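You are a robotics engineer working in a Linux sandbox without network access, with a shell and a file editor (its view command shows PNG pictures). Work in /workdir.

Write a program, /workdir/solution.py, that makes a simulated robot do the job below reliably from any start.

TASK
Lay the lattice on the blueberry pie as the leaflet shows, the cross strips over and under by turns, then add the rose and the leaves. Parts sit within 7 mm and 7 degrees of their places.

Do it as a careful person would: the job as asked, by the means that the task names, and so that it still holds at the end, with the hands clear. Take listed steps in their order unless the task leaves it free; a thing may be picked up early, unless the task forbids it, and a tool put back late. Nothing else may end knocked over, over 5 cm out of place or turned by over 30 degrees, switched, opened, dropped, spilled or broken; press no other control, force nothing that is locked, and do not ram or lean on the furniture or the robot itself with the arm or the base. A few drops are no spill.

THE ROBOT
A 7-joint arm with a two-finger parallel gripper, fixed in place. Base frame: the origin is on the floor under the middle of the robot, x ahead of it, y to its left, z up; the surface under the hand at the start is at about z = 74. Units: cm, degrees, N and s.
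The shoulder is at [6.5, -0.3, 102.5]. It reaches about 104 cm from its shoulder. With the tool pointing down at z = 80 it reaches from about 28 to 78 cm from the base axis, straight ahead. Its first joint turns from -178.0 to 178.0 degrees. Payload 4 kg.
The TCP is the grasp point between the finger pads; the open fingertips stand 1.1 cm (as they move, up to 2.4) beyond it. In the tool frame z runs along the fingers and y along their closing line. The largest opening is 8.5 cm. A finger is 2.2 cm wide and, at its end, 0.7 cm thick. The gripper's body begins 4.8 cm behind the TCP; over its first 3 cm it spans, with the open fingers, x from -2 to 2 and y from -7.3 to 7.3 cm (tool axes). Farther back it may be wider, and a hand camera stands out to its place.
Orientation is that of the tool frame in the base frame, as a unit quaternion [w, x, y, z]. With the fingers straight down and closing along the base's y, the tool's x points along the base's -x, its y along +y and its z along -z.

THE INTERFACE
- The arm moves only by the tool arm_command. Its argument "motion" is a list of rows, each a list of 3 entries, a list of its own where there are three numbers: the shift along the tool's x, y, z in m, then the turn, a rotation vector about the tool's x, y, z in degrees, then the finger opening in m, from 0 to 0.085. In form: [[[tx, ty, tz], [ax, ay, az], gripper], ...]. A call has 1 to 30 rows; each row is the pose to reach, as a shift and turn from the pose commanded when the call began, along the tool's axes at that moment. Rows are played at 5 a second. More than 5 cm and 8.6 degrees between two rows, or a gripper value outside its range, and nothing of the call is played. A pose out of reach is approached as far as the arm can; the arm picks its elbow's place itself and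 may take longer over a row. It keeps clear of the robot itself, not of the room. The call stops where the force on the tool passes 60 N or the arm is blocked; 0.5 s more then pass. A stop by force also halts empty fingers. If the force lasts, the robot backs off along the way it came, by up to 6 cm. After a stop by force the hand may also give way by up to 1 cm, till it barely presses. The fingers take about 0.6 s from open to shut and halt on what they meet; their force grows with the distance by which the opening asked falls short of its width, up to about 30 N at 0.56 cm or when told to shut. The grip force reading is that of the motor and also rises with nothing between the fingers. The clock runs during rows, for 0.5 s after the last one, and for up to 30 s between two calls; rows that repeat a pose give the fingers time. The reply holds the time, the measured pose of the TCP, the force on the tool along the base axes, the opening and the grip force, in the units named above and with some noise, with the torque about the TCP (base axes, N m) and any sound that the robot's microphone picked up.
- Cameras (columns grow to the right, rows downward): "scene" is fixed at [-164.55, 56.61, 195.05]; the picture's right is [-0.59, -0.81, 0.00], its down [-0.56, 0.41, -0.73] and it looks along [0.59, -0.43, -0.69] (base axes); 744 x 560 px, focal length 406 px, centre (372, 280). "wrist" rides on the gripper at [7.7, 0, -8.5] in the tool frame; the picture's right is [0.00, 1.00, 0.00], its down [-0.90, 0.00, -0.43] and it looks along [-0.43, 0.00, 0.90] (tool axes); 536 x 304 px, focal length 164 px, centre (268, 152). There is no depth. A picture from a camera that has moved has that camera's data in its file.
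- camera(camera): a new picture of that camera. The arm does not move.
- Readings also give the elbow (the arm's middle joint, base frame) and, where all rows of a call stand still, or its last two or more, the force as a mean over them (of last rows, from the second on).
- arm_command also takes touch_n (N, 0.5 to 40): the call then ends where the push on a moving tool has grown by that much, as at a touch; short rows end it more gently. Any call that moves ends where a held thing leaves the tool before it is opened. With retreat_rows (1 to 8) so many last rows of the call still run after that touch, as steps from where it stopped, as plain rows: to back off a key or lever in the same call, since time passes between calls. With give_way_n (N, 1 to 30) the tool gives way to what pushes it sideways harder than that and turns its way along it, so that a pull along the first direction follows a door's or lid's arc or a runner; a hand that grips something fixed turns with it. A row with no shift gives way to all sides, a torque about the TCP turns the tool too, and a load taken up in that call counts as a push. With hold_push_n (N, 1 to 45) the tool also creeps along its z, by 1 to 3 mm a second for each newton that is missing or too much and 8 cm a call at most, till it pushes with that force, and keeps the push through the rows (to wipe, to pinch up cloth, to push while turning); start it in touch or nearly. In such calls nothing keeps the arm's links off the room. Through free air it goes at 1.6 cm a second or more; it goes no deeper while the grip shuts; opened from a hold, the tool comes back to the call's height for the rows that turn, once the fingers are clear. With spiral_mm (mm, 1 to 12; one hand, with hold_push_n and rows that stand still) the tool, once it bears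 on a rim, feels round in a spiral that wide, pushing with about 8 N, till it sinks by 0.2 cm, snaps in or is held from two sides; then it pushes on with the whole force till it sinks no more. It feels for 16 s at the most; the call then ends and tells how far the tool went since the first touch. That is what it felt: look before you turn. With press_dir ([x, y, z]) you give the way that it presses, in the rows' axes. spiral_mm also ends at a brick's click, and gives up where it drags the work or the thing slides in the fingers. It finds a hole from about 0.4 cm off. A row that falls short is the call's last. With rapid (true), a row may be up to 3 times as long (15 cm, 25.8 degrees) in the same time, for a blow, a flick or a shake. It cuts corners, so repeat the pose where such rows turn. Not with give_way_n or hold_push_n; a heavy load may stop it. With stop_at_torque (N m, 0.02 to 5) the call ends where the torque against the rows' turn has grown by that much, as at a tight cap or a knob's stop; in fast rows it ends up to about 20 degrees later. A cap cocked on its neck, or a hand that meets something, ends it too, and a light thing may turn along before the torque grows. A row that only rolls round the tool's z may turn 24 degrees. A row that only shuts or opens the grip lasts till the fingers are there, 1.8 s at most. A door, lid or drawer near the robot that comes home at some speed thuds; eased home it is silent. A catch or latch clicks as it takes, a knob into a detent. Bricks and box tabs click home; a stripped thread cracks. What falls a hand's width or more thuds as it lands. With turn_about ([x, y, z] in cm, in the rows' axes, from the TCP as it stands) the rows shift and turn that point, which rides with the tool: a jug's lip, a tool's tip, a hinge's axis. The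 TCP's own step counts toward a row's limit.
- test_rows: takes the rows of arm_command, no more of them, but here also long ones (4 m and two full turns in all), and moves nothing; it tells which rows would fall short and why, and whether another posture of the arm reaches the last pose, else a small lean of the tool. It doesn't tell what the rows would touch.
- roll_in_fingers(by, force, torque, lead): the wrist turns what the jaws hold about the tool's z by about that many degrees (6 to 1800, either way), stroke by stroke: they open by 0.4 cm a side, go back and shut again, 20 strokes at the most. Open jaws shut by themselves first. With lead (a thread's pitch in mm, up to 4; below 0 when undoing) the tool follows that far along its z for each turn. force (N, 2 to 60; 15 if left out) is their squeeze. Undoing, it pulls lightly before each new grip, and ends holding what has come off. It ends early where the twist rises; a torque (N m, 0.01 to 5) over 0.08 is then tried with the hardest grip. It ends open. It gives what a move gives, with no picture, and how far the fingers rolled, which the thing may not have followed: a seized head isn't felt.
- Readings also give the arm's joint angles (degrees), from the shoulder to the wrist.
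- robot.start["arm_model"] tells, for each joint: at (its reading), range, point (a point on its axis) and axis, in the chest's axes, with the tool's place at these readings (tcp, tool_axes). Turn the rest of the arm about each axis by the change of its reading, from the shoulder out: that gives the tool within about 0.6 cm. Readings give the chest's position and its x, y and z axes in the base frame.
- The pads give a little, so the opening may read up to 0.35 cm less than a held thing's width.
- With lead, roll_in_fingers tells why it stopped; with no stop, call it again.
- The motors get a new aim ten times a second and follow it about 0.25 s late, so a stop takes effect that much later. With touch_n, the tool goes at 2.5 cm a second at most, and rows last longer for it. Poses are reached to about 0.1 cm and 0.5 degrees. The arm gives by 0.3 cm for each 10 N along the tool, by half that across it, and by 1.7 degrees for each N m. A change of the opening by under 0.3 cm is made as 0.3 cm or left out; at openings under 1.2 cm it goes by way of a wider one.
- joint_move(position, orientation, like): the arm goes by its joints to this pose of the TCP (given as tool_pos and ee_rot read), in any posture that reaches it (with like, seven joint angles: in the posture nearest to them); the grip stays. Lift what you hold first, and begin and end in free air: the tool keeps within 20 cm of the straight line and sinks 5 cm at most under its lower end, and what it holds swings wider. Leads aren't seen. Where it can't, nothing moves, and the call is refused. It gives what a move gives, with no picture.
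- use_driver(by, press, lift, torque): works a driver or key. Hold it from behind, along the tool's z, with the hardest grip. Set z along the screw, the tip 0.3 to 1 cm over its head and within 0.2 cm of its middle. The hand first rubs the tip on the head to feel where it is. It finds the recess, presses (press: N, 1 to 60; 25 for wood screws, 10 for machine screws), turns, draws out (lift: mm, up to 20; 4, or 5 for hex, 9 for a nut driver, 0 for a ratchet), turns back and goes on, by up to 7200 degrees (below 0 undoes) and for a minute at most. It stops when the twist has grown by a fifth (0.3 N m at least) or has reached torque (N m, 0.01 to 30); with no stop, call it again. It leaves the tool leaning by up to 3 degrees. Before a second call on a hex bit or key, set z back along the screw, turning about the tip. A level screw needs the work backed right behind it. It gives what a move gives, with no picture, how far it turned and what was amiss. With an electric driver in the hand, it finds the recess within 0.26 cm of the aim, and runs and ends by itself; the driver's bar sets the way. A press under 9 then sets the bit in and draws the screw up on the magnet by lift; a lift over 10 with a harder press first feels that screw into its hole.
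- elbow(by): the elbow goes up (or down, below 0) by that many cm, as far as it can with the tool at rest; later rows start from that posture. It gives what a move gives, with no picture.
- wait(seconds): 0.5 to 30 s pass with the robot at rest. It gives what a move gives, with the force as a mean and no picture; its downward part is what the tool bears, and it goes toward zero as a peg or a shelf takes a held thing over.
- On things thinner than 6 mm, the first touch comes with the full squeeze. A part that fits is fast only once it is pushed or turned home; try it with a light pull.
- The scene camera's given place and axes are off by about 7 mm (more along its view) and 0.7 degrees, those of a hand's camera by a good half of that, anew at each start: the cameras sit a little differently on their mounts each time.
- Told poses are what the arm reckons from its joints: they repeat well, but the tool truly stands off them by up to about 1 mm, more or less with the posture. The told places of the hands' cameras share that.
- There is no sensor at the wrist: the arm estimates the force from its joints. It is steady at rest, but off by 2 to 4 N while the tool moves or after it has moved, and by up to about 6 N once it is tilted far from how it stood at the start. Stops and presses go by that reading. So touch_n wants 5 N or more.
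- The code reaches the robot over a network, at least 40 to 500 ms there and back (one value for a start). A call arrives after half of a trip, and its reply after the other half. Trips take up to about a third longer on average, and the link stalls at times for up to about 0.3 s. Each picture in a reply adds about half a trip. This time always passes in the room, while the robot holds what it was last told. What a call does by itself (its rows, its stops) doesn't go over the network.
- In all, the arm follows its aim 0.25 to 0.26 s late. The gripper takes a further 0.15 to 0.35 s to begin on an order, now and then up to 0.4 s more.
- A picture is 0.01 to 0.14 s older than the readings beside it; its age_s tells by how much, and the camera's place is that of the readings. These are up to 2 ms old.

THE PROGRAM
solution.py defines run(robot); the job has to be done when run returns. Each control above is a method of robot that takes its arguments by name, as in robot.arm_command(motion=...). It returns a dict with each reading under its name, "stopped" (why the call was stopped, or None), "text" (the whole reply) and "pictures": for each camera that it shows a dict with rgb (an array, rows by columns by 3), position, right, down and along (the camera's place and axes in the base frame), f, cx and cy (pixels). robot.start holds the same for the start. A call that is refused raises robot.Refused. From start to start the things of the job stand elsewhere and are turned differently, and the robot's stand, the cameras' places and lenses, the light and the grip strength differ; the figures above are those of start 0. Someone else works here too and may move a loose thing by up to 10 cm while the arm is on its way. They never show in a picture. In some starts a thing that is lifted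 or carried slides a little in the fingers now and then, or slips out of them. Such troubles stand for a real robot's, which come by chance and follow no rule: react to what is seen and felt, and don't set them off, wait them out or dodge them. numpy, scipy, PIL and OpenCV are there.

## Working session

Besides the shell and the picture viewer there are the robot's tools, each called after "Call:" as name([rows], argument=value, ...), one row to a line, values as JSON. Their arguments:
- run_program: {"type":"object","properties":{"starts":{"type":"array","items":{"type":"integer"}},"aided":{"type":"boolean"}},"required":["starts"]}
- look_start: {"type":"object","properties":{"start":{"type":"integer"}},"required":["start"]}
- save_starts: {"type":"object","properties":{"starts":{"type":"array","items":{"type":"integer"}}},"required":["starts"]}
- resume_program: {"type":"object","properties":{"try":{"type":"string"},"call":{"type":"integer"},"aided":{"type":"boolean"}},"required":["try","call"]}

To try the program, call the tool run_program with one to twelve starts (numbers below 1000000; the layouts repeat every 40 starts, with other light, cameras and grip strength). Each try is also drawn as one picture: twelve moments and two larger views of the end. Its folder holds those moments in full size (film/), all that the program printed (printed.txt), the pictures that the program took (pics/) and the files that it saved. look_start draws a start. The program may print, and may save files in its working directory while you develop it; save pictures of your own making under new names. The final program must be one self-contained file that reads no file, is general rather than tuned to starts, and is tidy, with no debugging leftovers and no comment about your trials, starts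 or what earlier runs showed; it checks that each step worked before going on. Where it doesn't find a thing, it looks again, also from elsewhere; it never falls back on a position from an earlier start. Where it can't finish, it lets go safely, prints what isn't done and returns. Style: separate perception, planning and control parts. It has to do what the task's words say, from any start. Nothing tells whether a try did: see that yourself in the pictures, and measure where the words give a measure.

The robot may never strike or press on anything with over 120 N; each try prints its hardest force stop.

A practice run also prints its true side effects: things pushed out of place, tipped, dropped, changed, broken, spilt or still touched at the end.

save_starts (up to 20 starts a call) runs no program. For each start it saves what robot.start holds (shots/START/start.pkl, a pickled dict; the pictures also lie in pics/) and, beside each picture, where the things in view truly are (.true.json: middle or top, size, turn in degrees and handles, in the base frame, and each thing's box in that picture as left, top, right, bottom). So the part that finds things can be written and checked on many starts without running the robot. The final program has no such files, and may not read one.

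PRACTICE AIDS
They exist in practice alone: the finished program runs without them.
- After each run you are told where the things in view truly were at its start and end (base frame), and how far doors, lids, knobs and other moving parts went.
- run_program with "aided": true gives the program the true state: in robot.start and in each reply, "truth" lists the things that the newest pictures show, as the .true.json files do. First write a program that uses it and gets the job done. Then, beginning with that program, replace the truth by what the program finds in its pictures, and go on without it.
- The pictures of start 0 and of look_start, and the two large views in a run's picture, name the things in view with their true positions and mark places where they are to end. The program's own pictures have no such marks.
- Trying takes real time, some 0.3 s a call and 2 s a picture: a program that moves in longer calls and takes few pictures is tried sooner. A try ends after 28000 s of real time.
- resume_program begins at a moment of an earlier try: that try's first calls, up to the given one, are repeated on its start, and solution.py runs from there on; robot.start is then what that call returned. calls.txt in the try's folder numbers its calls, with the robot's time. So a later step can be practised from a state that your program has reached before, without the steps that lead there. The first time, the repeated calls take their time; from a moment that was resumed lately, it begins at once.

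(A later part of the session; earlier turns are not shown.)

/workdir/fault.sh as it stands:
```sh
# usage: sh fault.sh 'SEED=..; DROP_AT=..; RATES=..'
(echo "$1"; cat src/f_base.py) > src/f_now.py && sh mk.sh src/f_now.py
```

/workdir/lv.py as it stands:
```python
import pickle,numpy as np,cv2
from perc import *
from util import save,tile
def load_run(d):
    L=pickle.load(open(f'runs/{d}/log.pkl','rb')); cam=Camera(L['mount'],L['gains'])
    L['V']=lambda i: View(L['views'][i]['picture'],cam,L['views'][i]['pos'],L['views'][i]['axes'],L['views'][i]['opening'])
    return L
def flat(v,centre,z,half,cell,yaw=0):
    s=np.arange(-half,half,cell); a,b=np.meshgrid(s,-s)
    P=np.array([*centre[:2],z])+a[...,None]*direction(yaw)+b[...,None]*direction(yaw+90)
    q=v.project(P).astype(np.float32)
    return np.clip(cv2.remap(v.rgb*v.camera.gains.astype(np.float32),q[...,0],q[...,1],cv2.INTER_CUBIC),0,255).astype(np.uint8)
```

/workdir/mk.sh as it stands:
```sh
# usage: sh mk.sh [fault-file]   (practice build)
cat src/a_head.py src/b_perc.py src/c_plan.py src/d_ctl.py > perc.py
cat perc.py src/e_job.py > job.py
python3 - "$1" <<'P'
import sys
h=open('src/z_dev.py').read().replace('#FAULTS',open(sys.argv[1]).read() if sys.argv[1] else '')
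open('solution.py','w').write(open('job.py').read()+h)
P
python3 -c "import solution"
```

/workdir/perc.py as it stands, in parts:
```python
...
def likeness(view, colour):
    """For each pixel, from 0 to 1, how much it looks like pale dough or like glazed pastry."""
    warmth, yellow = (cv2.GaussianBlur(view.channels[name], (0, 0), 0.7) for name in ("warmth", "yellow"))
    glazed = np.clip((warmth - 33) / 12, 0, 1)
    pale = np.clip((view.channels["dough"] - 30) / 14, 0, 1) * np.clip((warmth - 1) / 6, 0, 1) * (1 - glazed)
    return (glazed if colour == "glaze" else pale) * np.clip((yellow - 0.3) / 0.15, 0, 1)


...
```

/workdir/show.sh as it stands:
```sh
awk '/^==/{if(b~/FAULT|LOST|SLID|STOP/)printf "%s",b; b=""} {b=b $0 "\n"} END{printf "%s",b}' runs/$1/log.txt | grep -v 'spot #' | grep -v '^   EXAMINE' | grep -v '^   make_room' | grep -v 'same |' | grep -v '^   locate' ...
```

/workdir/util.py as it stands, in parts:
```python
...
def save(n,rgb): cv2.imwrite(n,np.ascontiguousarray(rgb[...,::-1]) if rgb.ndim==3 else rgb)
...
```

Call:
run_program(starts=[9043,9044,9051,9057,9060,9066], aided=true)

```text
start 9043: the program ran to its end; ended at 452 s after 309 calls; force stops 0; side effects: none; picture: runs/034_start9043/film.png
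truly, at the start (base frame, cm): short frozen strip middle [41.2, -30.6, 75.2], turned -1.0 degrees; long frozen strip middle [41.4, -20.6, 75.2], turned -1.0 degrees; short frozen strip middle [41.3, -25.6, 75.2], turned -1.0 degrees; short frozen strip middle [40.0, 52.8, 75.2], turned 2.0 degrees; long frozen strip middle [41.4, -15.6, 75.2], turned -1.0 degrees; long frozen strip middle [41.5, -10.6, 75.2], turned -1.0 degrees; long frozen strip middle [40.2, 42.8, 75.2], turned 2.0 degrees; short frozen strip middle [40.1, 47.8, 75.2], turned 2.0 degrees; long frozen strip middle [40.3, 37.8, 75.2], turned 2.0 degrees; long frozen strip middle [40.5, 32.8, 75.2], turned 2.0 degrees; pastry leaf middle [57.0, 43.3, 75.2], turned -88.0 degrees; pastry leaf middle [57.2, 35.9, 75.2], turned -88.0 degrees; pastry leaf middle [58.3, -13.4, 75.2], turned -91.0 degrees; pastry leaf middle [58.2, -20.8, 75.2], turned -91.0 degrees; pastry leaf middle [58.0, -28.2, 75.2], turned -91.0 degrees; pastry rose middle [27.4, -0.9, 74.7], turned 131.0 degrees
truly, at the end (base frame, cm): short frozen strip middle [37.8, 11.7, 79.5], turned 90.0 degrees; long frozen strip middle [46.6, 7.1, 80.0], turned 0.0 degrees; short frozen strip middle [46.6, 2.7, 79.0], turned 0.0 degrees; short frozen strip middle [55.3, 11.5, 79.5], turned 90.0 degrees; long frozen strip middle [42.1, 11.6, 79.5], turned 90.0 degrees; long frozen strip middle [46.4, 11.6, 79.5], turned 90.0 degrees; long frozen strip middle [46.5, 15.9, 80.0], turned 0.0 degrees; short frozen strip middle [46.6, 20.3, 79.0], turned 0.0 degrees; long frozen strip middle [50.9, 11.5, 79.5], turned 90.0 degrees; long frozen strip middle [46.7, 11.5, 79.0], turned 0.0 degrees; pastry leaf middle [46.5, 7.2, 80.5],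 turned -89.0 degrees; pastry leaf middle [46.5, 16.0, 80.5], turned -92.0 degrees; pastry leaf middle [53.1, 7.1, 80.5], turned 148.0 degrees; pastry leaf middle [40.0, 15.9, 80.5], turned -32.0 degrees; pastry leaf middle [40.0, 7.1, 80.5], turned 35.0 degrees; pastry leaf middle [53.2, 16.0, 80.5], turned 35.0 degrees
The lattice, the rose and the leaves are in place.
pie@9 slid@18 pie@23 search@28 exam@29 search@48 exam@49 search@56 exam@57 search@64 exam@65 slid@72 search@80 exam@81 pie@89 slid@94 | cpu 41 pics 104

start 9044: the program ran to its end; ended at 628 s after 375 calls; force stops 0; side effects: none; picture: runs/034_start9044/film.png
truly, at the start (base frame, cm): short frozen strip middle [67.3, 9.6, 75.2], turned 45.0 degrees; long frozen strip middle [60.2, 16.7, 75.2], turned 45.0 degrees; short frozen strip middle [63.7, 13.1, 75.2], turned 45.0 degrees; short frozen strip middle [6.5, 67.3, 75.2], turned 45.0 degrees; long frozen strip middle [56.7, 20.2, 75.2], turned 45.0 degrees; long frozen strip middle [53.2, 23.8, 75.2], turned 45.0 degrees; long frozen strip middle [13.5, 60.2, 75.2], turned 45.0 degrees; short frozen strip middle [10.0, 63.8, 75.2], turned 45.0 degrees; long frozen strip middle [17.1, 56.7, 75.2], turned 45.0 degrees; long frozen strip middle [20.6, 53.1, 75.2], turned 45.0 degrees; pastry leaf middle [20.3, 77.3, 75.2], turned -45.0 degrees; pastry leaf middle [25.5, 72.1, 75.2], turned -45.0 degrees; pastry leaf middle [30.7, 66.8, 75.2], turned -45.0 degrees; pastry leaf middle [66.9, 33.8, 75.2], turned -45.0 degrees; pastry leaf middle [72.1, 28.5, 75.2], turned -45.0 degrees; pastry leaf middle [77.3, 23.3, 75.2], turned -45.0 degrees
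truly, at the end (base frame, cm): short frozen strip middle [32.6, 34.9, 79.5], turned 134.0 degrees; long frozen strip middle [42.1, 37.9, 80.0], turned 44.0 degrees; short frozen strip middle [45.2, 34.8, 79.0], turned 45.0 degrees; short frozen strip middle [45.1, 47.3, 79.5], turned 135.0 degrees; long frozen strip middle [35.8, 37.8, 79.5], turned 135.0 degrees; long frozen strip middle [38.9, 41.0, 79.5], turned 135.0 degrees; long frozen strip middle [35.4, 43.8, 80.0], turned 45.0 degrees; short frozen strip middle [32.7, 47.3, 79.0], turned 45.0 degrees; long frozen strip middle [42.1, 44.2, 79.5], turned 135.0 degrees; long frozen strip middle [38.9, 41.0, 79.0], turned 45.0 degrees; pastry leaf middle [42.0, 37.9, 80.5], turned -46.0 degrees; pastry leaf middle [46.7, 42.6, 80.5], turned -169.0 degrees; pastry leaf middle [37.3, 33.3, 80.5], turned -102.0 degrees; pastry leaf middle [31.2, 39.5, 80.5], turned 11.0 degrees; pastry leaf middle [40.5, 48.8, 80.5], turned 80.0 degrees; pastry leaf middle [35.7, 44.1, 80.5], turned 136.0 degrees
The lattice, the rose and the leaves are in place.
exam@11 exam@21 exam@31 exam@44 pie@51 exam@63 exam@72 pie@77 search@86 exam@87 exam@97 search@103 exam@104 | cpu 25 pics 121

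start 9051: the program ran to its end; ended at 458 s after 372 calls; force stops 0; side effects: none; picture: runs/034_start9051/film.png
truly, at the start (base frame, cm): short frozen strip middle [42.7, -29.1, 75.2], turned 2.0 degrees; long frozen strip middle [42.2, -19.1, 75.2], turned 2.0 degrees; short frozen strip middle [42.5, -24.1, 75.2], turned 2.0 degrees; short frozen strip middle [43.9, 52.9, 75.2], turned 0.0 degrees; long frozen strip middle [42.0, -14.1, 75.2], turned 2.0 degrees; long frozen strip middle [41.8, -9.1, 75.2], turned 2.0 degrees; long frozen strip middle [43.9, 42.9, 75.2], turned 0.0 degrees; short frozen strip middle [43.9, 47.9, 75.2], turned 0.0 degrees; long frozen strip middle [44.0, 37.9, 75.2], turned 0.0 degrees; long frozen strip middle [44.0, 32.9, 75.2], turned 0.0 degrees; pastry leaf middle [60.7, 50.4, 75.2], turned -90.0 degrees; pastry leaf middle [60.7, 43.0, 75.2], turned -90.0 degrees; pastry leaf middle [60.8, 35.6, 75.2], turned -90.0 degrees; pastry leaf middle [58.7, -11.0, 75.2], turned -88.0 degrees; pastry leaf middle [59.0, -18.4, 75.2], turned -88.0 degrees; pastry leaf middle [59.3, -25.8, 75.2], turned -88.0 degrees
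truly, at the end (base frame, cm): short frozen strip middle [55.3, 11.5, 79.5], turned 90.0 degrees; long frozen strip middle [46.6, 7.1, 80.0], turned 0.0 degrees; short frozen strip middle [46.6, 2.7, 79.0], turned 0.0 degrees; short frozen strip middle [37.7, 11.5, 79.5], turned 90.0 degrees; long frozen strip middle [51.0, 11.5, 79.5], turned 90.0 degrees; long frozen strip middle [46.4, 11.5, 79.0], turned 0.0 degrees; long frozen strip middle [46.5, 15.9, 80.0], turned 0.0 degrees; short frozen strip middle [46.5, 20.2, 79.0], turned 0.0 degrees; long frozen strip middle [42.1, 11.4, 79.5], turned 90.0 degrees; long frozen strip middle [46.6, 11.5, 79.5], turned 90.0 degrees; pastry leaf middle [46.6, 7.1, 80.5], turned -91.0 degrees; pastry leaf middle [46.6, 15.9, 80.5], turned -91.0 degrees; pastry leaf middle [53.2, 7.1, 80.5], turned 146.0 degrees; pastry leaf middle [40.0, 15.9, 80.5], turned -34.0 degrees; pastry leaf middle [40.0, 7.1, 80.5], turned 34.0 degrees; pastry leaf middle [53.3, 15.9, 80.5], turned 34.0 degrees
The lattice, the rose and the leaves are in place.
exam@11 exam@24 pie@31 exam@40 exam@50 slid@56 exam@63 exam@72 pie@79 exam@87 slid@97 slid@101 slid@105 pie@106 slid@111 | cpu 23 pics 117

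start 9057: the program ran to its end; ended at 533 s after 341 calls; force stops 0; side effects: none; picture: runs/034_start9057/film.png
truly, at the start (base frame, cm): short frozen strip middle [63.8, 12.8, 75.2], turned 46.0 degrees; long frozen strip middle [56.6, 19.7, 75.2], turned 46.0 degrees; short frozen strip middle [60.2, 16.3, 75.2], turned 46.0 degrees; short frozen strip middle [2.2, 67.1, 75.2], turned 47.0 degrees; long frozen strip middle [52.9, 23.2, 75.2], turned 46.0 degrees; long frozen strip middle [49.3, 26.6, 75.2], turned 46.0 degrees; long frozen strip middle [9.5, 60.3, 75.2], turned 47.0 degrees; short frozen strip middle [5.9, 63.7, 75.2], turned 47.0 degrees; long frozen strip middle [13.2, 57.0, 75.2], turned 47.0 degrees; long frozen strip middle [16.9, 53.6, 75.2], turned 47.0 degrees; pastry leaf middle [15.5, 77.7, 75.2], turned -43.0 degrees; pastry leaf middle [20.9, 72.7, 75.2], turned -43.0 degrees; pastry leaf middle [26.4, 67.7, 75.2], turned -43.0 degrees; pastry leaf middle [62.8, 37.0, 75.2], turned -44.0 degrees; pastry leaf middle [68.1, 31.9, 75.2], turned -44.0 degrees; pastry leaf middle [73.5, 26.8, 75.2], turned -44.0 degrees
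truly, at the end (base frame, cm): short frozen strip middle [29.1, 38.3, 79.5], turned 135.0 degrees; long frozen strip middle [38.5, 41.4, 80.0], turned 45.0 degrees; short frozen strip middle [41.6, 38.4, 79.0], turned 45.0 degrees; short frozen strip middle [41.6, 50.8, 79.5], turned 135.0 degrees; long frozen strip middle [32.0, 41.8, 79.5], turned 136.0 degrees; long frozen strip middle [35.3, 44.6, 79.5], turned 135.0 degrees; long frozen strip middle [32.2, 47.7, 80.0], turned 45.0 degrees; short frozen strip middle [29.2, 50.9, 79.0], turned 45.0 degrees; long frozen strip middle [38.5, 47.7, 79.5], turned 135.0 degrees; long frozen strip middle [35.3, 44.5, 79.0], turned 45.0 degrees; pastry leaf middle [38.5, 41.6, 80.5], turned -45.0 degrees; pastry leaf middle [32.1, 47.8, 80.5], turned -46.0 degrees; pastry leaf middle [36.9, 52.4, 80.5], turned -100.0 degrees; pastry leaf middle [27.6, 43.1, 80.5], turned 13.0 degrees; pastry leaf middle [33.9, 36.8, 80.5], turned 79.0 degrees; pastry leaf middle [43.2, 46.2, 80.5], turned 11.0 degrees
The lattice, the rose and the leaves are in place.
pie@13 pie@19 pie@25 pie@31 slid@40 search@44 exam@45 pie@53 exam@58 search@65 exam@66 exam@76 slid@82 slid@86 search@90 exam@91 exam@101 | cpu 27 pics 113

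start 9060: the program ran to its end; ended at 415 s after 315 calls; force stops 0; side effects: none; picture: runs/034_start9060/film.png
truly, at the start (base frame, cm): short frozen strip middle [43.3, -33.8, 75.2], turned -4.0 degrees; long frozen strip middle [43.9, -23.8, 75.2], turned -4.0 degrees; short frozen strip middle [43.6, -28.8, 75.2], turned -4.0 degrees; short frozen strip middle [39.2, 47.4, 75.2], turned -3.0 degrees; long frozen strip middle [44.3, -18.9, 75.2], turned -4.0 degrees; long frozen strip middle [44.6, -13.9, 75.2], turned -4.0 degrees; long frozen strip middle [38.8, 37.4, 75.2], turned -3.0 degrees; short frozen strip middle [39.0, 42.4, 75.2], turned -3.0 degrees; long frozen strip middle [38.6, 32.4, 75.2], turned -3.0 degrees; long frozen strip middle [38.3, 27.4, 75.2], turned -3.0 degrees; pastry leaf middle [55.9, 44.0, 75.2], turned -93.0 degrees; pastry leaf middle [55.6, 36.6, 75.2], turned -93.0 degrees; pastry leaf middle [55.2, 29.3, 75.2], turned -93.0 degrees; pastry leaf middle [61.2, -17.6, 75.2], turned -94.0 degrees; pastry leaf middle [60.7, -25.0, 75.2], turned -94.0 degrees; pastry leaf middle [60.2, -32.4, 75.2], turned -94.0 degrees
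truly, at the end (base frame, cm): short frozen strip middle [55.3, 6.6, 79.5], turned 90.0 degrees; long frozen strip middle [46.5, 2.1, 80.0], turned 0.0 degrees; short frozen strip middle [46.5, -2.3, 79.0], turned 0.0 degrees; short frozen strip middle [37.7, 6.6, 79.5], turned 90.0 degrees; long frozen strip middle [50.9, 6.6, 79.5], turned 90.0 degrees; long frozen strip middle [46.5, 6.5, 79.0], turned 0.0 degrees; long frozen strip middle [46.5, 11.0, 80.0], turned 0.0 degrees; short frozen strip middle [46.5, 15.3, 79.0], turned 0.0 degrees; long frozen strip middle [42.0, 6.6, 79.5], turned 90.0 degrees; long frozen strip middle [46.4, 6.7, 79.5], turned 90.0 degrees; pastry leaf middle [46.5, 2.1, 80.5], turned -91.0 degrees; pastry leaf middle [53.1, 2.1, 80.5], turned 146.0 degrees; pastry leaf middle [40.0, 10.9, 80.5], turned 145.0 degrees; pastry leaf middle [40.0, 2.1, 80.5], turned 33.0 degrees; pastry leaf middle [53.1, 11.0, 80.5], turned 34.0 degrees; pastry leaf middle [46.5, 11.0, 80.5], turned 90.0 degrees
The lattice, the rose and the leaves are in place.
exam@16 exam@30 pie@37 slid@42 pie@47 exam@56 search@71 exam@72 pie@80 pie@86 slid@91 pie@96 | cpu 21 pics 103

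start 9066: the program ran to its end; ended at 469 s after 354 calls; force stops 0; side effects: none; picture: runs/034_start9066/film.png
truly, at the start (base frame, cm): short frozen strip middle [68.1, 5.3, 75.2], turned 44.0 degrees; long frozen strip middle [61.1, 12.4, 75.2], turned 44.0 degrees; short frozen strip middle [64.6, 8.8, 75.2], turned 44.0 degrees; short frozen strip middle [9.5, 62.5, 75.2], turned 44.0 degrees; long frozen strip middle [57.7, 16.0, 75.2], turned 44.0 degrees; long frozen strip middle [54.2, 19.6, 75.2], turned 44.0 degrees; long frozen strip middle [16.4, 55.2, 75.2], turned 44.0 degrees; short frozen strip middle [12.9, 58.8, 75.2], turned 44.0 degrees; long frozen strip middle [19.8, 51.6, 75.2], turned 44.0 degrees; long frozen strip middle [23.3, 48.0, 75.2], turned 44.0 degrees; pastry leaf middle [23.4, 72.2, 75.2], turned -46.0 degrees; pastry leaf middle [28.5, 66.8, 75.2], turned -46.0 degrees; pastry leaf middle [33.6, 61.5, 75.2], turned -46.0 degrees; pastry leaf middle [68.1, 29.4, 75.2], turned -46.0 degrees; pastry leaf middle [73.2, 24.1, 75.2], turned -46.0 degrees; pastry leaf middle [78.4, 18.8, 75.2], turned -46.0 degrees
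truly, at the end (base frame, cm): short frozen strip middle [48.6, 43.8, 79.5], turned 135.0 degrees; long frozen strip middle [45.6, 34.4, 80.0], turned 45.0 degrees; short frozen strip middle [48.7, 31.2, 79.0], turned 45.0 degrees; short frozen strip middle [36.1, 31.3, 79.5], turned 135.0 degrees; long frozen strip middle [45.5, 40.6, 79.5], turned 135.0 degrees; long frozen strip middle [42.5, 37.5, 79.0], turned 45.0 degrees; long frozen strip middle [39.4, 40.6, 80.0], turned 45.0 degrees; short frozen strip middle [36.2, 43.7, 79.0], turned 45.0 degrees; long frozen strip middle [39.4, 34.2, 79.5], turned 135.0 degrees; long frozen strip middle [42.4, 37.3, 79.5], turned 135.0 degrees; pastry leaf middle [39.3, 40.7, 80.5], turned -44.0 degrees; pastry leaf middle [44.0, 45.3, 80.5], turned -100.0 degrees; pastry leaf middle [34.8, 35.9, 80.5], turned -169.0 degrees; pastry leaf middle [40.9, 29.8, 80.5], turned 78.0 degrees; pastry leaf middle [50.3, 39.1, 80.5], turned 12.0 degrees; pastry leaf middle [45.6, 34.3, 80.5], turned -44.0 degrees
The lattice, the rose and the leaves are in place.
pie@9 slid@14 exam@25 exam@38 pie@45 search@50 exam@51 search@58 exam@59 exam@69 search@75 exam@76 pie@99 pie@105 slid@110 | cpu 34 pics 116
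```

```bash
cd /workdir; grep -h DONE runs/03[34]*/log.txt | grep -v '?' | python3 -c "
import sys,numpy as np
a=np.array([[float(x) for x in l.split()[2:6]] for l in sys.stdin]); d=np.hypot(a[:,0],a[:,1]); print(len(a),np.sort(d)[-8:].round(2),np.abs(a[:,3]).max())"
sh fault.sh "SEED=131; DROP_AT=(0.05,0.98); RATES=dict(strip=dict(drop=.16),deco=dict(drop=.16))"; ls runs/034_start9043 runs/024_start22
```

```text
169 [0.25 0.26 0.31 0.35 0.38 0.4  0.47 0.49] 2.3
runs/024_start22:
calls.txt
film
film.png
pics
printed.txt
solution.py

runs/034_start9043:
calls.txt
film
film.png
log.pkl
log.txt
pics
printed.txt
solution.py
```

Call:
run_program(starts=[9081,9086,9092,9097,9103,9108], aided=true)

```text
start 9081: the program ran to its end; ended at 172 s after 131 calls; force stops 0; side effects: none; picture: runs/035_start9081/film.png
truly, at the start (base frame, cm): short frozen strip middle [55.6, 13.8, 75.2], turned 44.0 degrees; long frozen strip middle [48.7, 21.0, 75.2], turned 44.0 degrees; short frozen strip middle [52.1, 17.4, 75.2], turned 44.0 degrees; short frozen strip middle [-1.1, 72.8, 75.2], turned 47.0 degrees; long frozen strip middle [45.2, 24.6, 75.2], turned 44.0 degrees; long frozen strip middle [41.8, 28.2, 75.2], turned 44.0 degrees; long frozen strip middle [6.2, 65.9, 75.2], turned 47.0 degrees; short frozen strip middle [2.5, 69.4, 75.2], turned 47.0 degrees; long frozen strip middle [9.8, 62.5, 75.2], turned 47.0 degrees; long frozen strip middle [13.5, 59.1, 75.2], turned 47.0 degrees; pastry leaf middle [12.3, 83.2, 75.2], turned -43.0 degrees; pastry leaf middle [17.7, 78.2, 75.2], turned -43.0 degrees; pastry leaf middle [23.1, 73.1, 75.2], turned -43.0 degrees; pastry leaf middle [55.7, 37.9, 75.2], turned -46.0 degrees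; pastry leaf middle [60.8, 32.6, 75.2], turned -46.0 degrees; pastry leaf middle [65.9, 27.2, 75.2], turned -46.0 degrees
truly, at the end (base frame, cm): 
Not done: bottom strip at (8.8, 0.0), cross strip at (0.0, 0.0), cross strip at (0.0, -4.4), cross strip at (0.0, 4.4), cross strip at (0.0, -8.8), cross strip at (0.0, 8.8), top strip at (-4.4, 0.0),
lost@17 search@19 exam@20 shove stop short exam@31 shove exam@36 stop short exam@40 stop short exam@44 stop short | cpu 23 pics 47

start 9086: the program ran to its end; ended at 72 s after 37 calls; force stops 0; side effects: none; picture: runs/035_start9086/film.png
truly, at the start (base frame, cm): short frozen strip middle [39.8, -39.6, 75.2], turned -1.0 degrees; long frozen strip middle [40.0, -29.6, 75.2], turned -1.0 degrees; short frozen strip middle [39.9, -34.6, 75.2], turned -1.0 degrees; short frozen strip middle [44.2, 42.0, 75.2], turned 1.0 degrees; long frozen strip middle [40.1, -24.6, 75.2], turned -1.0 degrees; long frozen strip middle [40.2, -19.6, 75.2], turned -1.0 degrees; long frozen strip middle [44.3, 32.0, 75.2], turned 1.0 degrees; short frozen strip middle [44.3, 37.0, 75.2], turned 1.0 degrees; long frozen strip middle [44.4, 27.0, 75.2], turned 1.0 degrees; long frozen strip middle [44.5, 22.0, 75.2], turned 1.0 degrees; pastry leaf middle [61.0, 39.7, 75.2], turned -89.0 degrees; pastry leaf middle [61.1, 32.3, 75.2], turned -89.0 degrees; pastry leaf middle [61.3, 24.9, 75.2], turned -89.0 degrees; pastry leaf middle [57.0, -22.5, 75.2], turned -91.0 degrees; pastry leaf middle [56.8, -29.9, 75.2], turned -91.0 degrees; pastry leaf middle [56.7, -37.3, 75.2], turned -91.0 degrees
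truly, at the end (base frame, cm): short frozen strip middle [39.8, -39.6, 75.2], turned -1.0 degrees; long frozen strip middle [40.0, -29.6, 75.2], turned -1.0 degrees; short frozen strip middle [39.9, -34.6, 75.2], turned -1.0 degrees; short frozen strip middle [44.2, 42.0, 75.2], turned 1.0 degrees; long frozen strip middle [40.1, -24.6, 75.2], turned -1.0 degrees; long frozen strip middle [40.2, -19.6, 75.2], turned -1.0 degrees; long frozen strip middle [44.3, 32.0, 75.2], turned 1.0 degrees; short frozen strip middle [44.3, 37.0, 75.2], turned 1.0 degrees; long frozen strip middle [44.4, 27.0, 75.2], turned 1.0 degrees; long frozen strip middle [44.8, 19.5, 74.7], turned 1.0 degrees; pastry leaf middle [61.0, 39.7, 75.2], turned -89.0 degrees; pastry leaf middle [61.1, 32.3, 75.2], turned -89.0 degrees; pastry leaf middle [61.3, 24.9, 75.2], turned -89.0 degrees; pastry rose middle [29.1, -9.4, 74.7], turned 62.0 degrees; freezer rack middle [48.1, 32.0, 74.5], turned -89.0 degrees; blueberry pie middle [46.5, 1.5, 76.4], turned -90.0 degrees
Not done: bottom strip at (0.0, 0.0), bottom strip at (-8.8, 0.0), bottom strip at (8.8, 0.0), cross strip at (0.0, 0.0), cross strip at (0.0, -4.4), cross strip at (0.0, 4.4), cross strip at (0.0, -8
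lost@9 search@11 exam@12 | cpu 21 pics 16

start 9092: the program ran to its end; ended at 641 s after 459 calls; force stops 0; side effects: none; picture: runs/035_start9092/film.png
truly, at the start (base frame, cm): short frozen strip middle [60.5, 1.9, 75.2], turned 46.0 degrees; long frozen strip middle [53.2, 8.8, 75.2], turned 46.0 degrees; short frozen strip middle [56.8, 5.3, 75.2], turned 46.0 degrees; short frozen strip middle [3.3, 63.5, 75.2], turned 46.0 degrees; long frozen strip middle [49.6, 12.3, 75.2], turned 46.0 degrees; long frozen strip middle [46.0, 15.7, 75.2], turned 46.0 degrees; long frozen strip middle [10.6, 56.6, 75.2], turned 46.0 degrees; short frozen strip middle [7.0, 60.1, 75.2], turned 46.0 degrees; long frozen strip middle [14.2, 53.2, 75.2], turned 46.0 degrees; long frozen strip middle [17.8, 49.7, 75.2], turned 46.0 degrees; pastry leaf middle [16.8, 73.9, 75.2], turned -44.0 degrees; pastry leaf middle [22.2, 68.8, 75.2], turned -44.0 degrees; pastry leaf middle [27.5, 63.7, 75.2], turned -44.0 degrees; pastry leaf middle [59.5, 26.1, 75.2], turned -44.0 degrees; pastry leaf middle [64.9, 20.9, 75.2], turned -44.0 degrees; pastry leaf middle [70.2, 15.8, 75.2], turned -44.0 degrees
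truly, at the end (base frame, cm): short frozen strip middle [29.1, 31.3, 79.5], turned 135.0 degrees; long frozen strip middle [38.4, 34.4, 80.0], turned 45.0 degrees; short frozen strip middle [41.5, 31.4, 79.0], turned 45.0 degrees; short frozen strip middle [41.5, 43.8, 79.5], turned 135.0 degrees; long frozen strip middle [32.2, 34.5, 79.5], turned 135.0 degrees; long frozen strip middle [35.4, 37.5, 79.5], turned 135.0 degrees; long frozen strip middle [32.2, 40.7, 80.0], turned 45.0 degrees; short frozen strip middle [29.1, 43.7, 79.0], turned 45.0 degrees; long frozen strip middle [38.4, 40.6, 79.5], turned 135.0 degrees; long frozen strip middle [35.4, 37.5, 79.0], turned 45.0 degrees; pastry leaf middle [38.5, 34.4, 80.5], turned -44.0 degrees; pastry leaf middle [32.3, 40.6, 80.5], turned -46.0 degrees; pastry leaf middle [43.2, 39.1, 80.5], turned -170.0 degrees; pastry leaf middle [27.6, 36.1, 80.5], turned 10.0 degrees; pastry leaf middle [33.9, 29.8, 80.5], turned 79.0 degrees; pastry leaf middle [36.9, 45.4, 80.5], turned 78.0 degrees
The lattice, the rose and the leaves are in place.
lost@17 search@19 exam@20 lost@28 search@30 exam@31 lost@59 search@61 exam@62 shove stop short exam@73 shove stop short exam@78 shove exam@83 shove exam@88 exam@99 exam@106 exam@113 lost@124 search@126 exam@127 lost@135 search@137 exam@138 | cpu 44 pics 151

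start 9097: the program ran to its end; ended at 663 s after 394 calls; force stops 0; side effects: none; picture: runs/035_start9097/film.png
truly, at the start (base frame, cm): short frozen strip middle [63.8, 12.8, 75.2], turned 46.0 degrees; long frozen strip middle [56.6, 19.7, 75.2], turned 46.0 degrees; short frozen strip middle [60.2, 16.3, 75.2], turned 46.0 degrees; short frozen strip middle [2.2, 67.1, 75.2], turned 47.0 degrees; long frozen strip middle [52.9, 23.2, 75.2], turned 46.0 degrees; long frozen strip middle [49.3, 26.6, 75.2], turned 46.0 degrees; long frozen strip middle [9.5, 60.3, 75.2], turned 47.0 degrees; short frozen strip middle [5.9, 63.7, 75.2], turned 47.0 degrees; long frozen strip middle [13.2, 57.0, 75.2], turned 47.0 degrees; long frozen strip middle [16.9, 53.6, 75.2], turned 47.0 degrees; pastry leaf middle [15.5, 77.7, 75.2], turned -43.0 degrees; pastry leaf middle [20.9, 72.7, 75.2], turned -43.0 degrees; pastry leaf middle [26.4, 67.7, 75.2], turned -43.0 degrees; pastry leaf middle [62.8, 37.0, 75.2], turned -44.0 degrees; pastry leaf middle [68.1, 31.9, 75.2], turned -44.0 degrees; pastry rose middle [29.8, 26.0, 74.7], turned -66.0 degrees
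truly, at the end (base frame, cm): short frozen strip middle [29.2, 38.3, 79.5], turned 135.0 degrees; long frozen strip middle [38.4, 41.5, 80.0], turned 45.0 degrees; short frozen strip middle [41.6, 38.4, 79.0], turned 45.0 degrees; short frozen strip middle [41.5, 50.9, 79.5], turned 135.0 degrees; long frozen strip middle [32.3, 41.4, 79.5], turned 135.0 degrees; long frozen strip middle [35.4, 44.6, 79.5], turned 135.0 degrees; long frozen strip middle [32.3, 47.7, 80.0], turned 45.0 degrees; short frozen strip middle [29.2, 50.9, 79.0], turned 45.0 degrees; long frozen strip middle [38.4, 47.7, 79.5], turned 135.0 degrees; long frozen strip middle [35.3, 44.6, 79.0], turned 45.0 degrees; pastry leaf middle [19.4, 71.1, 75.1], turned -44.0 degrees; pastry leaf middle [43.1, 46.1, 80.5], turned -170.0 degrees; pastry leaf middle [33.8, 36.8, 80.5], turned 79.0 degrees; pastry leaf middle [60.2, 35.6, 74.5], turned -35.0 degrees; pastry leaf middle [32.2, 47.7, 80.5], turned 137.0 degrees; pastry rose middle [35.3, 44.6, 80.5], turned -57.0 degrees
Not done: leaf at (-4.4, 0.0), leaf at (4.4, -6.6), leaf at (4.4, 6.6)
lost@9 search@11 exam@12 lost@28 search@30 exam@31 lost@47 exam@49 search@52 exam@53 lost@61 exam@63 lost@83 search@85 exam@86 lost@100 search@102 exam@103 stop exam@113 lost@116 exam@118 stop exam@122 stop | cpu 43 pics 128

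start 9103: the program ran to its end; ended at 698 s after 377 calls; force stops 0; side effects: none; picture: runs/035_start9103/film.png
truly, at the start (base frame, cm): short frozen strip middle [60.4, 4.1, 75.2], turned 51.0 degrees; long frozen strip middle [52.6, 10.4, 75.2], turned 51.0 degrees; short frozen strip middle [56.5, 7.2, 75.2], turned 51.0 degrees; short frozen strip middle [2.9, 60.7, 75.2], turned 46.0 degrees; long frozen strip middle [48.7, 13.6, 75.2], turned 51.0 degrees; long frozen strip middle [44.9, 16.7, 75.2], turned 51.0 degrees; long frozen strip middle [10.1, 53.7, 75.2], turned 46.0 degrees; short frozen strip middle [6.5, 57.2, 75.2], turned 46.0 degrees; long frozen strip middle [13.6, 50.2, 75.2], turned 46.0 degrees; long frozen strip middle [17.2, 46.7, 75.2], turned 46.0 degrees; pastry leaf middle [16.6, 70.9, 75.2], turned -44.0 degrees; pastry leaf middle [21.8, 65.7, 75.2], turned -44.0 degrees; pastry leaf middle [27.1, 60.6, 75.2], turned -44.0 degrees; pastry leaf middle [57.5, 28.1, 75.2], turned -39.0 degrees; pastry leaf middle [63.2, 23.4, 75.2], turned -39.0 degrees; pastry leaf middle [69.0, 18.7, 75.2], turned -39.0 degrees
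truly, at the end (base frame, cm): short frozen strip middle [60.4, 4.0, 75.2], turned 51.0 degrees; long frozen strip middle [52.7, 10.4, 75.2], turned 51.0 degrees; short frozen strip middle [56.5, 7.2, 75.2], turned 51.0 degrees; short frozen strip middle [2.9, 60.7, 75.2], turned 46.0 degrees; long frozen strip middle [32.3, 34.4, 79.5], turned 135.0 degrees; long frozen strip middle [35.4, 37.4, 79.5], turned 135.0 degrees; long frozen strip middle [43.7, 41.6, 79.4], turned 135.0 degrees; short frozen strip middle [6.5, 57.2, 75.2], turned 46.0 degrees; long frozen strip middle [38.5, 40.6, 79.5], turned 135.0 degrees; long frozen strip middle [35.4, 37.6, 79.0], turned 45.0 degrees; pastry leaf middle [16.6, 70.9, 75.2], turned -44.0 degrees; pastry leaf middle [21.8, 65.7, 75.2], turned -44.0 degrees; pastry leaf middle [27.1, 60.6, 75.2], turned -44.0 degrees; pastry leaf middle [57.6, 28.1, 75.2], turned -39.0 degrees; pastry leaf middle [63.3, 23.4, 75.2], turned -39.0 degrees; pastry leaf middle [69.0, 18.7, 75.2], turned -39.0 degrees
Not done: cross strip at (0.0, 8.8), top strip at (-4.4, 0.0), top strip at (4.4, 0.0), rose at (0.0, 0.0), leaf at (-4.4, 0.0), leaf at (4.4, 0.0), leaf at (-4.4, -6.6), leaf at (4.4, -6.6), leaf at 
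exam@8 search@14 exam@16 exam@29 search@35 exam@36 lost@39 exam@41 exam@47 search@53 exam@54 shove exam@59 shove exam@64 lost@68 search@70 exam@71 search@77 exam@78 shove exam@83 shove exam@88 shove exam@93 shove exam@98 lost@102 exam@104 search@113 exam@114 search@120 exam@121 search@127 exam@128 s | cpu 150 pics 142

start 9108: the program ran to its end; ended at 409 s after 289 calls; force stops 0; side effects: none; picture: runs/035_start9108/film.png
truly, at the start (base frame, cm): short frozen strip middle [43.0, -29.2, 75.2], turned -2.0 degrees; long frozen strip middle [43.3, -19.2, 75.2], turned -2.0 degrees; short frozen strip middle [43.2, -24.2, 75.2], turned -2.0 degrees; short frozen strip middle [41.2, 51.7, 75.2], turned 0.0 degrees; long frozen strip middle [43.5, -14.2, 75.2], turned -2.0 degrees; long frozen strip middle [43.6, -9.2, 75.2], turned -2.0 degrees; long frozen strip middle [41.2, 41.7, 75.2], turned 0.0 degrees; short frozen strip middle [41.2, 46.7, 75.2], turned 0.0 degrees; long frozen strip middle [41.2, 36.7, 75.2], turned 0.0 degrees; long frozen strip middle [41.2, 31.7, 75.2], turned 0.0 degrees; pastry leaf middle [58.0, 49.1, 75.2], turned -90.0 degrees; pastry leaf middle [58.0, 41.7, 75.2], turned -90.0 degrees; pastry leaf middle [58.0, 34.3, 75.2], turned -90.0 degrees; pastry leaf middle [60.3, -12.3, 75.2], turned -92.0 degrees; pastry leaf middle [60.1, -19.7, 75.2], turned -92.0 degrees; pastry leaf middle [59.9, -27.1, 75.2], turned -92.0 degrees
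truly, at the end (base frame, cm): short frozen strip middle [55.3, 11.4, 79.5], turned 90.0 degrees; long frozen strip middle [46.7, 7.1, 80.0], turned 0.0 degrees; short frozen strip middle [46.5, 2.7, 79.0], turned 0.0 degrees; short frozen strip middle [37.7, 11.6, 79.5], turned 90.0 degrees; long frozen strip middle [50.9, 11.5, 79.5], turned 90.0 degrees; long frozen strip middle [46.5, 11.5, 79.5], turned 90.0 degrees; long frozen strip middle [46.6, 15.9, 80.0], turned 0.0 degrees; short frozen strip middle [46.5, 20.3, 79.0], turned 0.0 degrees; long frozen strip middle [42.1, 11.5, 79.5], turned 90.0 degrees; long frozen strip middle [46.6, 11.4, 79.0], turned 0.0 degrees; pastry leaf middle [46.5, 7.2, 80.5], turned -89.0 degrees; pastry leaf middle [46.4, 16.0, 80.5], turned -91.0 degrees; pastry leaf middle [53.2, 7.0, 80.5], turned 145.0 degrees; pastry leaf middle [39.9, 15.8, 80.5], turned -34.0 degrees; pastry leaf middle [46.2, -1.9, 78.9], turned 8.0 degrees; pastry leaf middle [53.2, 15.9, 80.5], turned 35.0 degrees
Not done: leaf at (-4.4, 6.6)
lost@69 search@71 exam@72 lost@78 search@80 exam@81 | cpu 20 pics 90
```

```bash
cd /workdir; for s in 9081 9086 9108; do echo "#### $s"; sh show.sh 035_start$s | grep -v "^Not done" | tail -32; done
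```

```text
#### 9081
== bottom strip short strip 8.8 0 call 40 t 71.3
grasp tilt -0 depth 0.80 open 3.8 pinch 2.11
FAULT drop 0.72 at [16.28 -0.24 5.04]
hand #17 LOST | exp true 2.19 -7.84 -7.76 -0.2 t180 f0.1
SEARCH [25.69 54.38 79.30 224.98 0.00]
examine #20,21,22 [18.98 57.09 77.35 29.77 -33.33 17.35] sup 0.56/169 true 0.64 0.72 -4.25 15.2 t180
examine #23,24,25 [20.33 60.08 74.51 44.90 0.00 1.20] sup 0.93/358 true -0.01 0.04 -0.01 0.1 t180
examine #26,27,28 [20.33 60.08 74.49 44.81 0.19 2.20] sup 1.00/316 true -0.01 0.04 0.01 0.2 t180
SHOVE [-2.26 2.27] at [-8.45 0.00 1.95] open 3.00 depth 0.44 from [16.62 -0.24 -4.31]
STOP call 81  [13.72, 54.94, 76.66]
SHORT 2.19 0.27
examine #31,32,33 [19.88 60.65 74.46 42.74 0.21 0.87] sup 1.00/315 true ?
SHOVE [-1.63 1.76] at [-5.92 -0.00 1.99] open 2.65 depth 0.40 from [17.35 -0.32 -4.34]
examine #36,37,38 [18.17 62.34 74.50 44.38 0.05 0.54] sup 1.00/315 true ?
grasp tilt 0 depth 0.32 open 3.8 pinch 2.11
STOP call 107  [18.08, 62.45, 77.27]
SHORT 0.71 0.44
examine #40,41,42 [18.15 62.32 74.48 44.39 0.10 -1.44] sup 1.00/312 true ?
grasp tilt 0 depth 0.29 open 3.8 pinch 2.11
STOP call 118  [18.12, 62.34, 77.27]
SHORT 0.70 0.10
examine #44,45,46 [18.15 62.31 74.48 44.41 0.34 0.05] sup 1.00/314 true ?
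grasp tilt 0 depth 0.29 open 3.8 pinch 2.11
STOP call 129  [18.16, 62.33, 77.26]
SHORT 0.68 0.37
Stopped: the fingers keep landing on something.
#### 9086
== bottom strip long strip 0.0 0 call 12 t 25.1
grasp tilt -0 depth 0.80 open 3.8 pinch 2.11
FAULT drop 0.08 at [18.77 1.76 4.99]
hand #9 LOST | exp true 4.29 -18.04 -7.14 1.0 t27 f0.1
SEARCH [46.54 1.51 79.30 179.98 0.00]
examine #12,13,14 [44.80 19.48 74.82 0.85 0.48 18.22] sup 1.00/391 true -0.01 0.08 0.16 0.1 t27
Stopped: the fingers cannot get at the long strip.
#### 9108
== leaf leaf -4.4 6.6 call 222 t 320.6
grasp tilt -0 depth 0.80 open 4.0 pinch 2.31
FAULT drop 0.67 at [-13.32 -0.08 6.37]
hand #69 LOST | exp true -5.52 3.57 -2.84 57.2 t0 f0.1
SEARCH [39.92 7.11 80.80 213.69 0.00]
examine #72,73,74 [46.13 -2.08 79.12 7.44 -7.87 29.22] sup 1.00/168 true 0.09 0.15 -0.06 0.6 t28
Leaving out a leaf: the fingers cannot get at the leaf.
== leaf leaf 4.4 6.6 call 246 t 351.5
grasp tilt -0 depth 0.80 open 4.0 pinch 2.31
FAULT drop 0.88 at [0.98 4.29 6.54]
hand #78 LOST | exp true -3.82 1.55 -3.43 -4.5 t0 f0.2
SEARCH [39.92 15.91 80.80 146.31 0.00]
examine #81,82,83 [42.18 12.49 80.35 141.51 4.44 -0.87] sup 1.00/168 true -0.01 -0.02 -0.05 0.5 t0
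grasp tilt -4 depth 0.40 open 2.9 pinch 2.33
DONE true -0.04 0.10 0.00 -0.3 t0
review []
```

```bash
cd /workdir; for s in 9097; do echo "#### $s"; sh show.sh 035_start$s | grep -v "^Not done" | tail -34; done; echo "#### 9103";  sh show.sh 035_start9103 | grep -v "^Not done" | cut -c1-110 | head -64
```

```text
#### 9097
grasp tilt -0 depth 0.80 open 3.8 pinch 2.11
FAULT drop 0.85 at [-4.25 7.86 5.47]
hand #61 LOST | exp true 6.78 0.92 -2.77 -13.1 t11 f0.0
examine #63,64,65 [32.59 36.00 79.93 122.41 -1.80 -9.59] sup 1.00/168 true -0.06 -0.08 -0.04 -0.4 t11
grasp tilt -2 depth 0.59 open 3.8 pinch 2.11
DONE true -0.17 -0.06 0.00 -0.1 t0
== leaf leaf -4.4 0.0 call 254 t 429.1
grasp tilt -24 depth 0.80 open 4.0 pinch 2.31
FAULT drop 0.18 at [29.44 -7.80 6.73]
hand #83 LOST | exp true ? f0.0
SEARCH [38.36 41.51 80.80 315.13 0.00]
examine #86,87,88 [19.33 71.08 75.31 134.61 -0.37 -0.49] sup 1.00/122 true -0.03 -0.07 0.04 1.4 t32
Leaving out a leaf: the fingers cannot get at the leaf.
== leaf leaf 4.4 -6.6 call 308 t 524.2
grasp tilt -0 depth 0.80 open 4.0 pinch 2.31
FAULT drop 0.24 at [-23.43 -12.46 6.51]
hand #100 LOST | exp true 5.49 -3.58 -2.88 58.1 t0 f0.1
SEARCH [36.78 52.39 80.80 78.82 0.00]
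examine #103,104,105 [60.25 35.95 74.86 145.77 1.81 6.51] sup 1.00/140 true -0.12 0.09 -0.07 0.2 t0
Leaving out a leaf: the fingers cannot get at the leaf.
== leaf leaf 4.4 6.6 call 346 t 585.5
grasp tilt -2 depth 0.45 open 4.0 pinch 2.31
STOP call 350  [60.26, 35.99, 77.25]
examine #113,114,115 [60.22 35.91 74.86 144.02 2.93 -1.80] sup 1.00/168 true -0.12 0.05 -0.07 2.0 t0
grasp tilt -3 depth 0.43 open 4.0 pinch 2.31
hand #116 LOST | exp true 0.25 0.32 -8.58 1.0 t0 f0.2
examine #118,119,120 [60.04 35.70 74.83 146.53 2.41 -1.03] sup 1.00/168 true -0.19 -0.00 -0.04 -1.5 t0
grasp tilt -2 depth 0.41 open 4.0 pinch 2.31
STOP call 375  [60.07, 35.83, 77.24]
examine #122,123,124 [60.05 35.70 74.87 146.56 3.10 -1.16] sup 1.00/168 true -0.18 -0.00 -0.08 -1.6 t0
grasp tilt -3 depth 0.44 open 4.0 pinch 2.31
STOP call 386  [60.01, 35.78, 77.28]
Leaving out a leaf: the fingers keep landing on something.
review []
#### 9103
== bottom strip short strip -8.8 0 call 76 t 232.7
SEARCH [35.32 37.53 78.80 135.05 0.00]
examine #36,37,38 [46.71 19.07 75.50 50.79 0.06 -4.22] sup 0.97/309 true -3.01 -15.05 -1.11 0.2 t0
grasp tilt 0 depth 0.80 open 3.8 pinch 2.11
hand #39 LOST | exp true 3.07 15.13 -6.70 0.2 t0 f1.1
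examine #41,42,43 [47.38 19.93 75.46 50.59 0.02 1.97] sup 0.97/306 true -4.04 -15.12 0.56 0.4 t0
grasp tilt 0 depth 0.80 open 3.8 pinch 2.11
examine #47,48,49 [37.42 26.90 79.29 225.27 0.39 -0.22] sup 0.86/208 true 0.59 27.44 -3.68 5.7 t0
grasp tilt -0 depth 0.41 open 3.8 pinch 2.11
DONE true 6.50 27.61 -3.80 6.0 t0
== bottom strip short strip 8.8 0 call 128 t 306.4
SEARCH [35.32 37.53 78.80 135.05 0.00]
examine #54,55,56 [45.89 35.65 79.28 45.47 0.09 3.24] sup 1.00/119 true -12.84 -27.69 -2.24 5.5 t0
SHOVE [-2.42 2.38] at [4.22 0.00 1.99] open 3.80 depth 0.40 from [-8.80 -6.14 0.48]
examine #59,60,61 [43.54 37.87 79.36 48.86 0.49 -3.92] sup 0.95/250 true -14.54 -29.59 -6.02 2.1 t0
SHOVE [-0.45 0.39] at [4.22 -0.00 1.95] open 3.80 depth 0.44 from [-5.58 -6.05 0.56]
examine #64,65,66 [43.19 38.18 79.38 50.73 0.61 5.41] sup 0.96/257 true -15.52 -30.17 -1.21 0.3 t0
grasp tilt 1 depth 0.50 open 2.7 pinch 2.11
FAULT drop 0.13 at [-3.34 -5.54 5.11]
hand #68 LOST | exp true 8.83 -25.53 -6.39 0.8 t0 f0.1
SEARCH [29.10 43.75 79.30 225.05 0.00]
examine #71,72,73 [37.79 34.63 79.37 50.12 0.09 -4.82] sup 0.89/284 true -9.05 -31.51 -6.55 0.9 t0
grasp tilt 0 depth 0.49 open 3.0 pinch 2.11
DONE true 6.44 -25.50 -3.80 1.0 t0
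== cross strip long strip 0 0.0 call 199 t 411.9
SEARCH [35.32 37.53 78.80 135.05 0.00]
examine #78,79,80 [31.35 45.94 79.45 44.88 0.81 -0.06] sup 1.00/99 true -0.13 -0.07 -0.15 0.1 t0
SHOVE [-2.40 2.41] at [10.31 0.00 1.59] open 3.80 depth 0.80 from [8.76 -3.14 0.65]
examine #83,84,85 [29.40 47.67 79.25 49.09 0.01 1.61] sup 1.00/184 true 0.02 0.02 0.05 -0.1 t0
SHOVE [-0.60 0.52] at [8.02 -0.00 1.59] open 3.80 depth 0.80 from [11.36 -3.00 0.45]
examine #88,89,90 [29.18 47.78 79.28 52.68 0.07 2.57] sup 1.00/183 true 0.03 -0.01 0.02 0.3 t0
SHOVE [-0.80 0.61] at [8.02 0.00 1.59] open 3.80 depth 0.80 from [11.60 -2.92 0.48]
examine #93,94,95 [28.82 48.03 79.30 56.64 -0.06 4.63] sup 1.00/219 true 0.11 -0.03 -0.00 0.4 t0
SHOVE [-1.00 0.66] at [5.72 -0.00 1.59] open 3.00 depth 0.80 from [12.02 -2.83 0.50]
examine #98,99,100 [27.89 48.80 79.06 58.93 9.52 -13.31] sup 1.00/320 true -0.10 -0.07 0.06 0.1 t25
grasp tilt 10 depth 0.49 open 3.8 pinch 2.11
FAULT drop 0.65 at [5.49 -0.61 6.14]
hand #102 LOST | exp true 2.48 0.11 -3.00 89.8 t0 f0.1
examine #104,105,106 [31.71 42.63 79.63 107.72 2.18 2.05] sup 1.00/228 true -0.02 0.02 -0.03 0.3 t2
examine #107,108,109 [31.68 42.62 79.63 107.74 2.24 -3.90] sup 0.99/249 true -0.02 -0.01 -0.03 0.3 t2
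grasp tilt 2 depth 0.76 open 3.8 pinch 2.11
DONE true -0.14 0.04 0.00 -0.0 t0
== cross strip short strip 0 8.8 call 361 t 670.2
SEARCH [35.32 37.53 78.80 135.05 0.00]
examine #135,136,137 [45.82 39.51 79.56 134.94 -3.19 4.15] sup 1.00/120 true -30.59 15.05 -3.46 -83.9 t0
examine #138,139,140 [45.82 39.53 79.48 134.89 -2.60 2.77] sup 1.00/115 true -30.59 15.11 -3.33 -83.9 t0
Stopped: the fingers cannot get at the short strip.
```

```bash
cd /workdir; head -32 runs/035_start9103/log.txt | cut -c1-220; python3 - <<'P'
from lv import *
L=load_run('035_start9103'); print(L['gains'],L['mount'])
V=L['V']
g=lambda v: np.uint8(np.clip(v.rgb*v.camera.gains,0,255))
v=V(1)
l=np.uint8(np.dstack([likeness(v,'dough'),likeness(v,'glaze'),v.clear*.3])*255)
save('tmp_a.png',np.vstack([np.hstack([np.uint8(V(0).rgb),g(V(1))]),np.hstack([l,g(V(7))])]))
P
```

```text
   spot #1 z75.5 [('sh', 57, 7, 51), ('lo', 49, 13, 51), ('lo', 45, 16, 51), ('sh', 60, 4, 51), ('lo', 53, 10, 51), ('sh', 3, 61, 45), ('sh', 6, 57, 45), ('lo', 13, 50, 45), ('lo', 17, 46, 45), ('lo', 10, 54, 45)]
   spot #1 z75.5 [('le', 27, 61, 135), ('le', 22, 66, 135), ('le', 17, 71, 135), ('le', 69, 19, 135), ('le', 63, 24, 135), ('le', 57, 28, 135), ('ro', 25, 23, 0), ('le', 6, 82, 135)]
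mount [-0.28 -0.12 0.19 0.02 0.13 0.28] pie [35.32 37.53 78.80 135.05 0.00 0.00] stock shloloshloshshlololololelelelelelero views 7
== bottom strip long strip 0.0 0 call 12 t 29.2
   locate #7 [52.48 45.93 75.50 137.71 0.00 0.00] sup 0.46/190 true -14.06 26.73 0.00 -86.7 t0
   EXAMINE [52.48 45.93 75.50 137.71 0.00 0.00]
   examine #8,9,10 [54.16 44.03 75.18 137.75 0.08 -40.24] sup 0.66/234 true -11.52 20.00 17.32 -86.8 t0
   examine #11,12,13 [54.16 44.03 75.18 137.75 0.00 0.00] sup 0.00/352 true -11.52 26.45 0.32 -86.8 t0
   SEARCH [47.48 50.14 75.50 137.74 0.00 0.00]
   spot #14 z75.5 []
   spot #14 z79.1 []
   spot #15 z75.5 [('lo', 80, 30, 159)]
   spot #15 z79.1 []
   EXAMINE [79.72 30.33 75.50 159.00 0.00 0.00]
   examine #16,17,18 [70.21 34.73 74.69 135.10 -1.01 3.49] sup 0.30/308 true -4.69 29.66 -0.91 -84.1 t0
   spot #19 z75.5 []
   spot #19 z79.1 []
   spot #20 z75.5 []
   spot #20 z79.1 []
   spot #21 z75.5 []
   spot #21 z79.1 []
   spot #22 z75.5 []
   spot #22 z79.1 []
   spot #23 z75.5 []
   spot #23 z79.1 []
   spot #24 z75.5 []
   spot #24 z79.1 []
   spot #25 z75.5 []
   spot #25 z79.1 []
   spot #26 z75.5 []
   spot #26 z79.1 []
   spot #27 z75.5 []
[0.870526   0.87890995 0.8412657 ] [-0.28376414 -0.12154788  0.18760814  0.02137817  0.12902749  0.27786984]
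```

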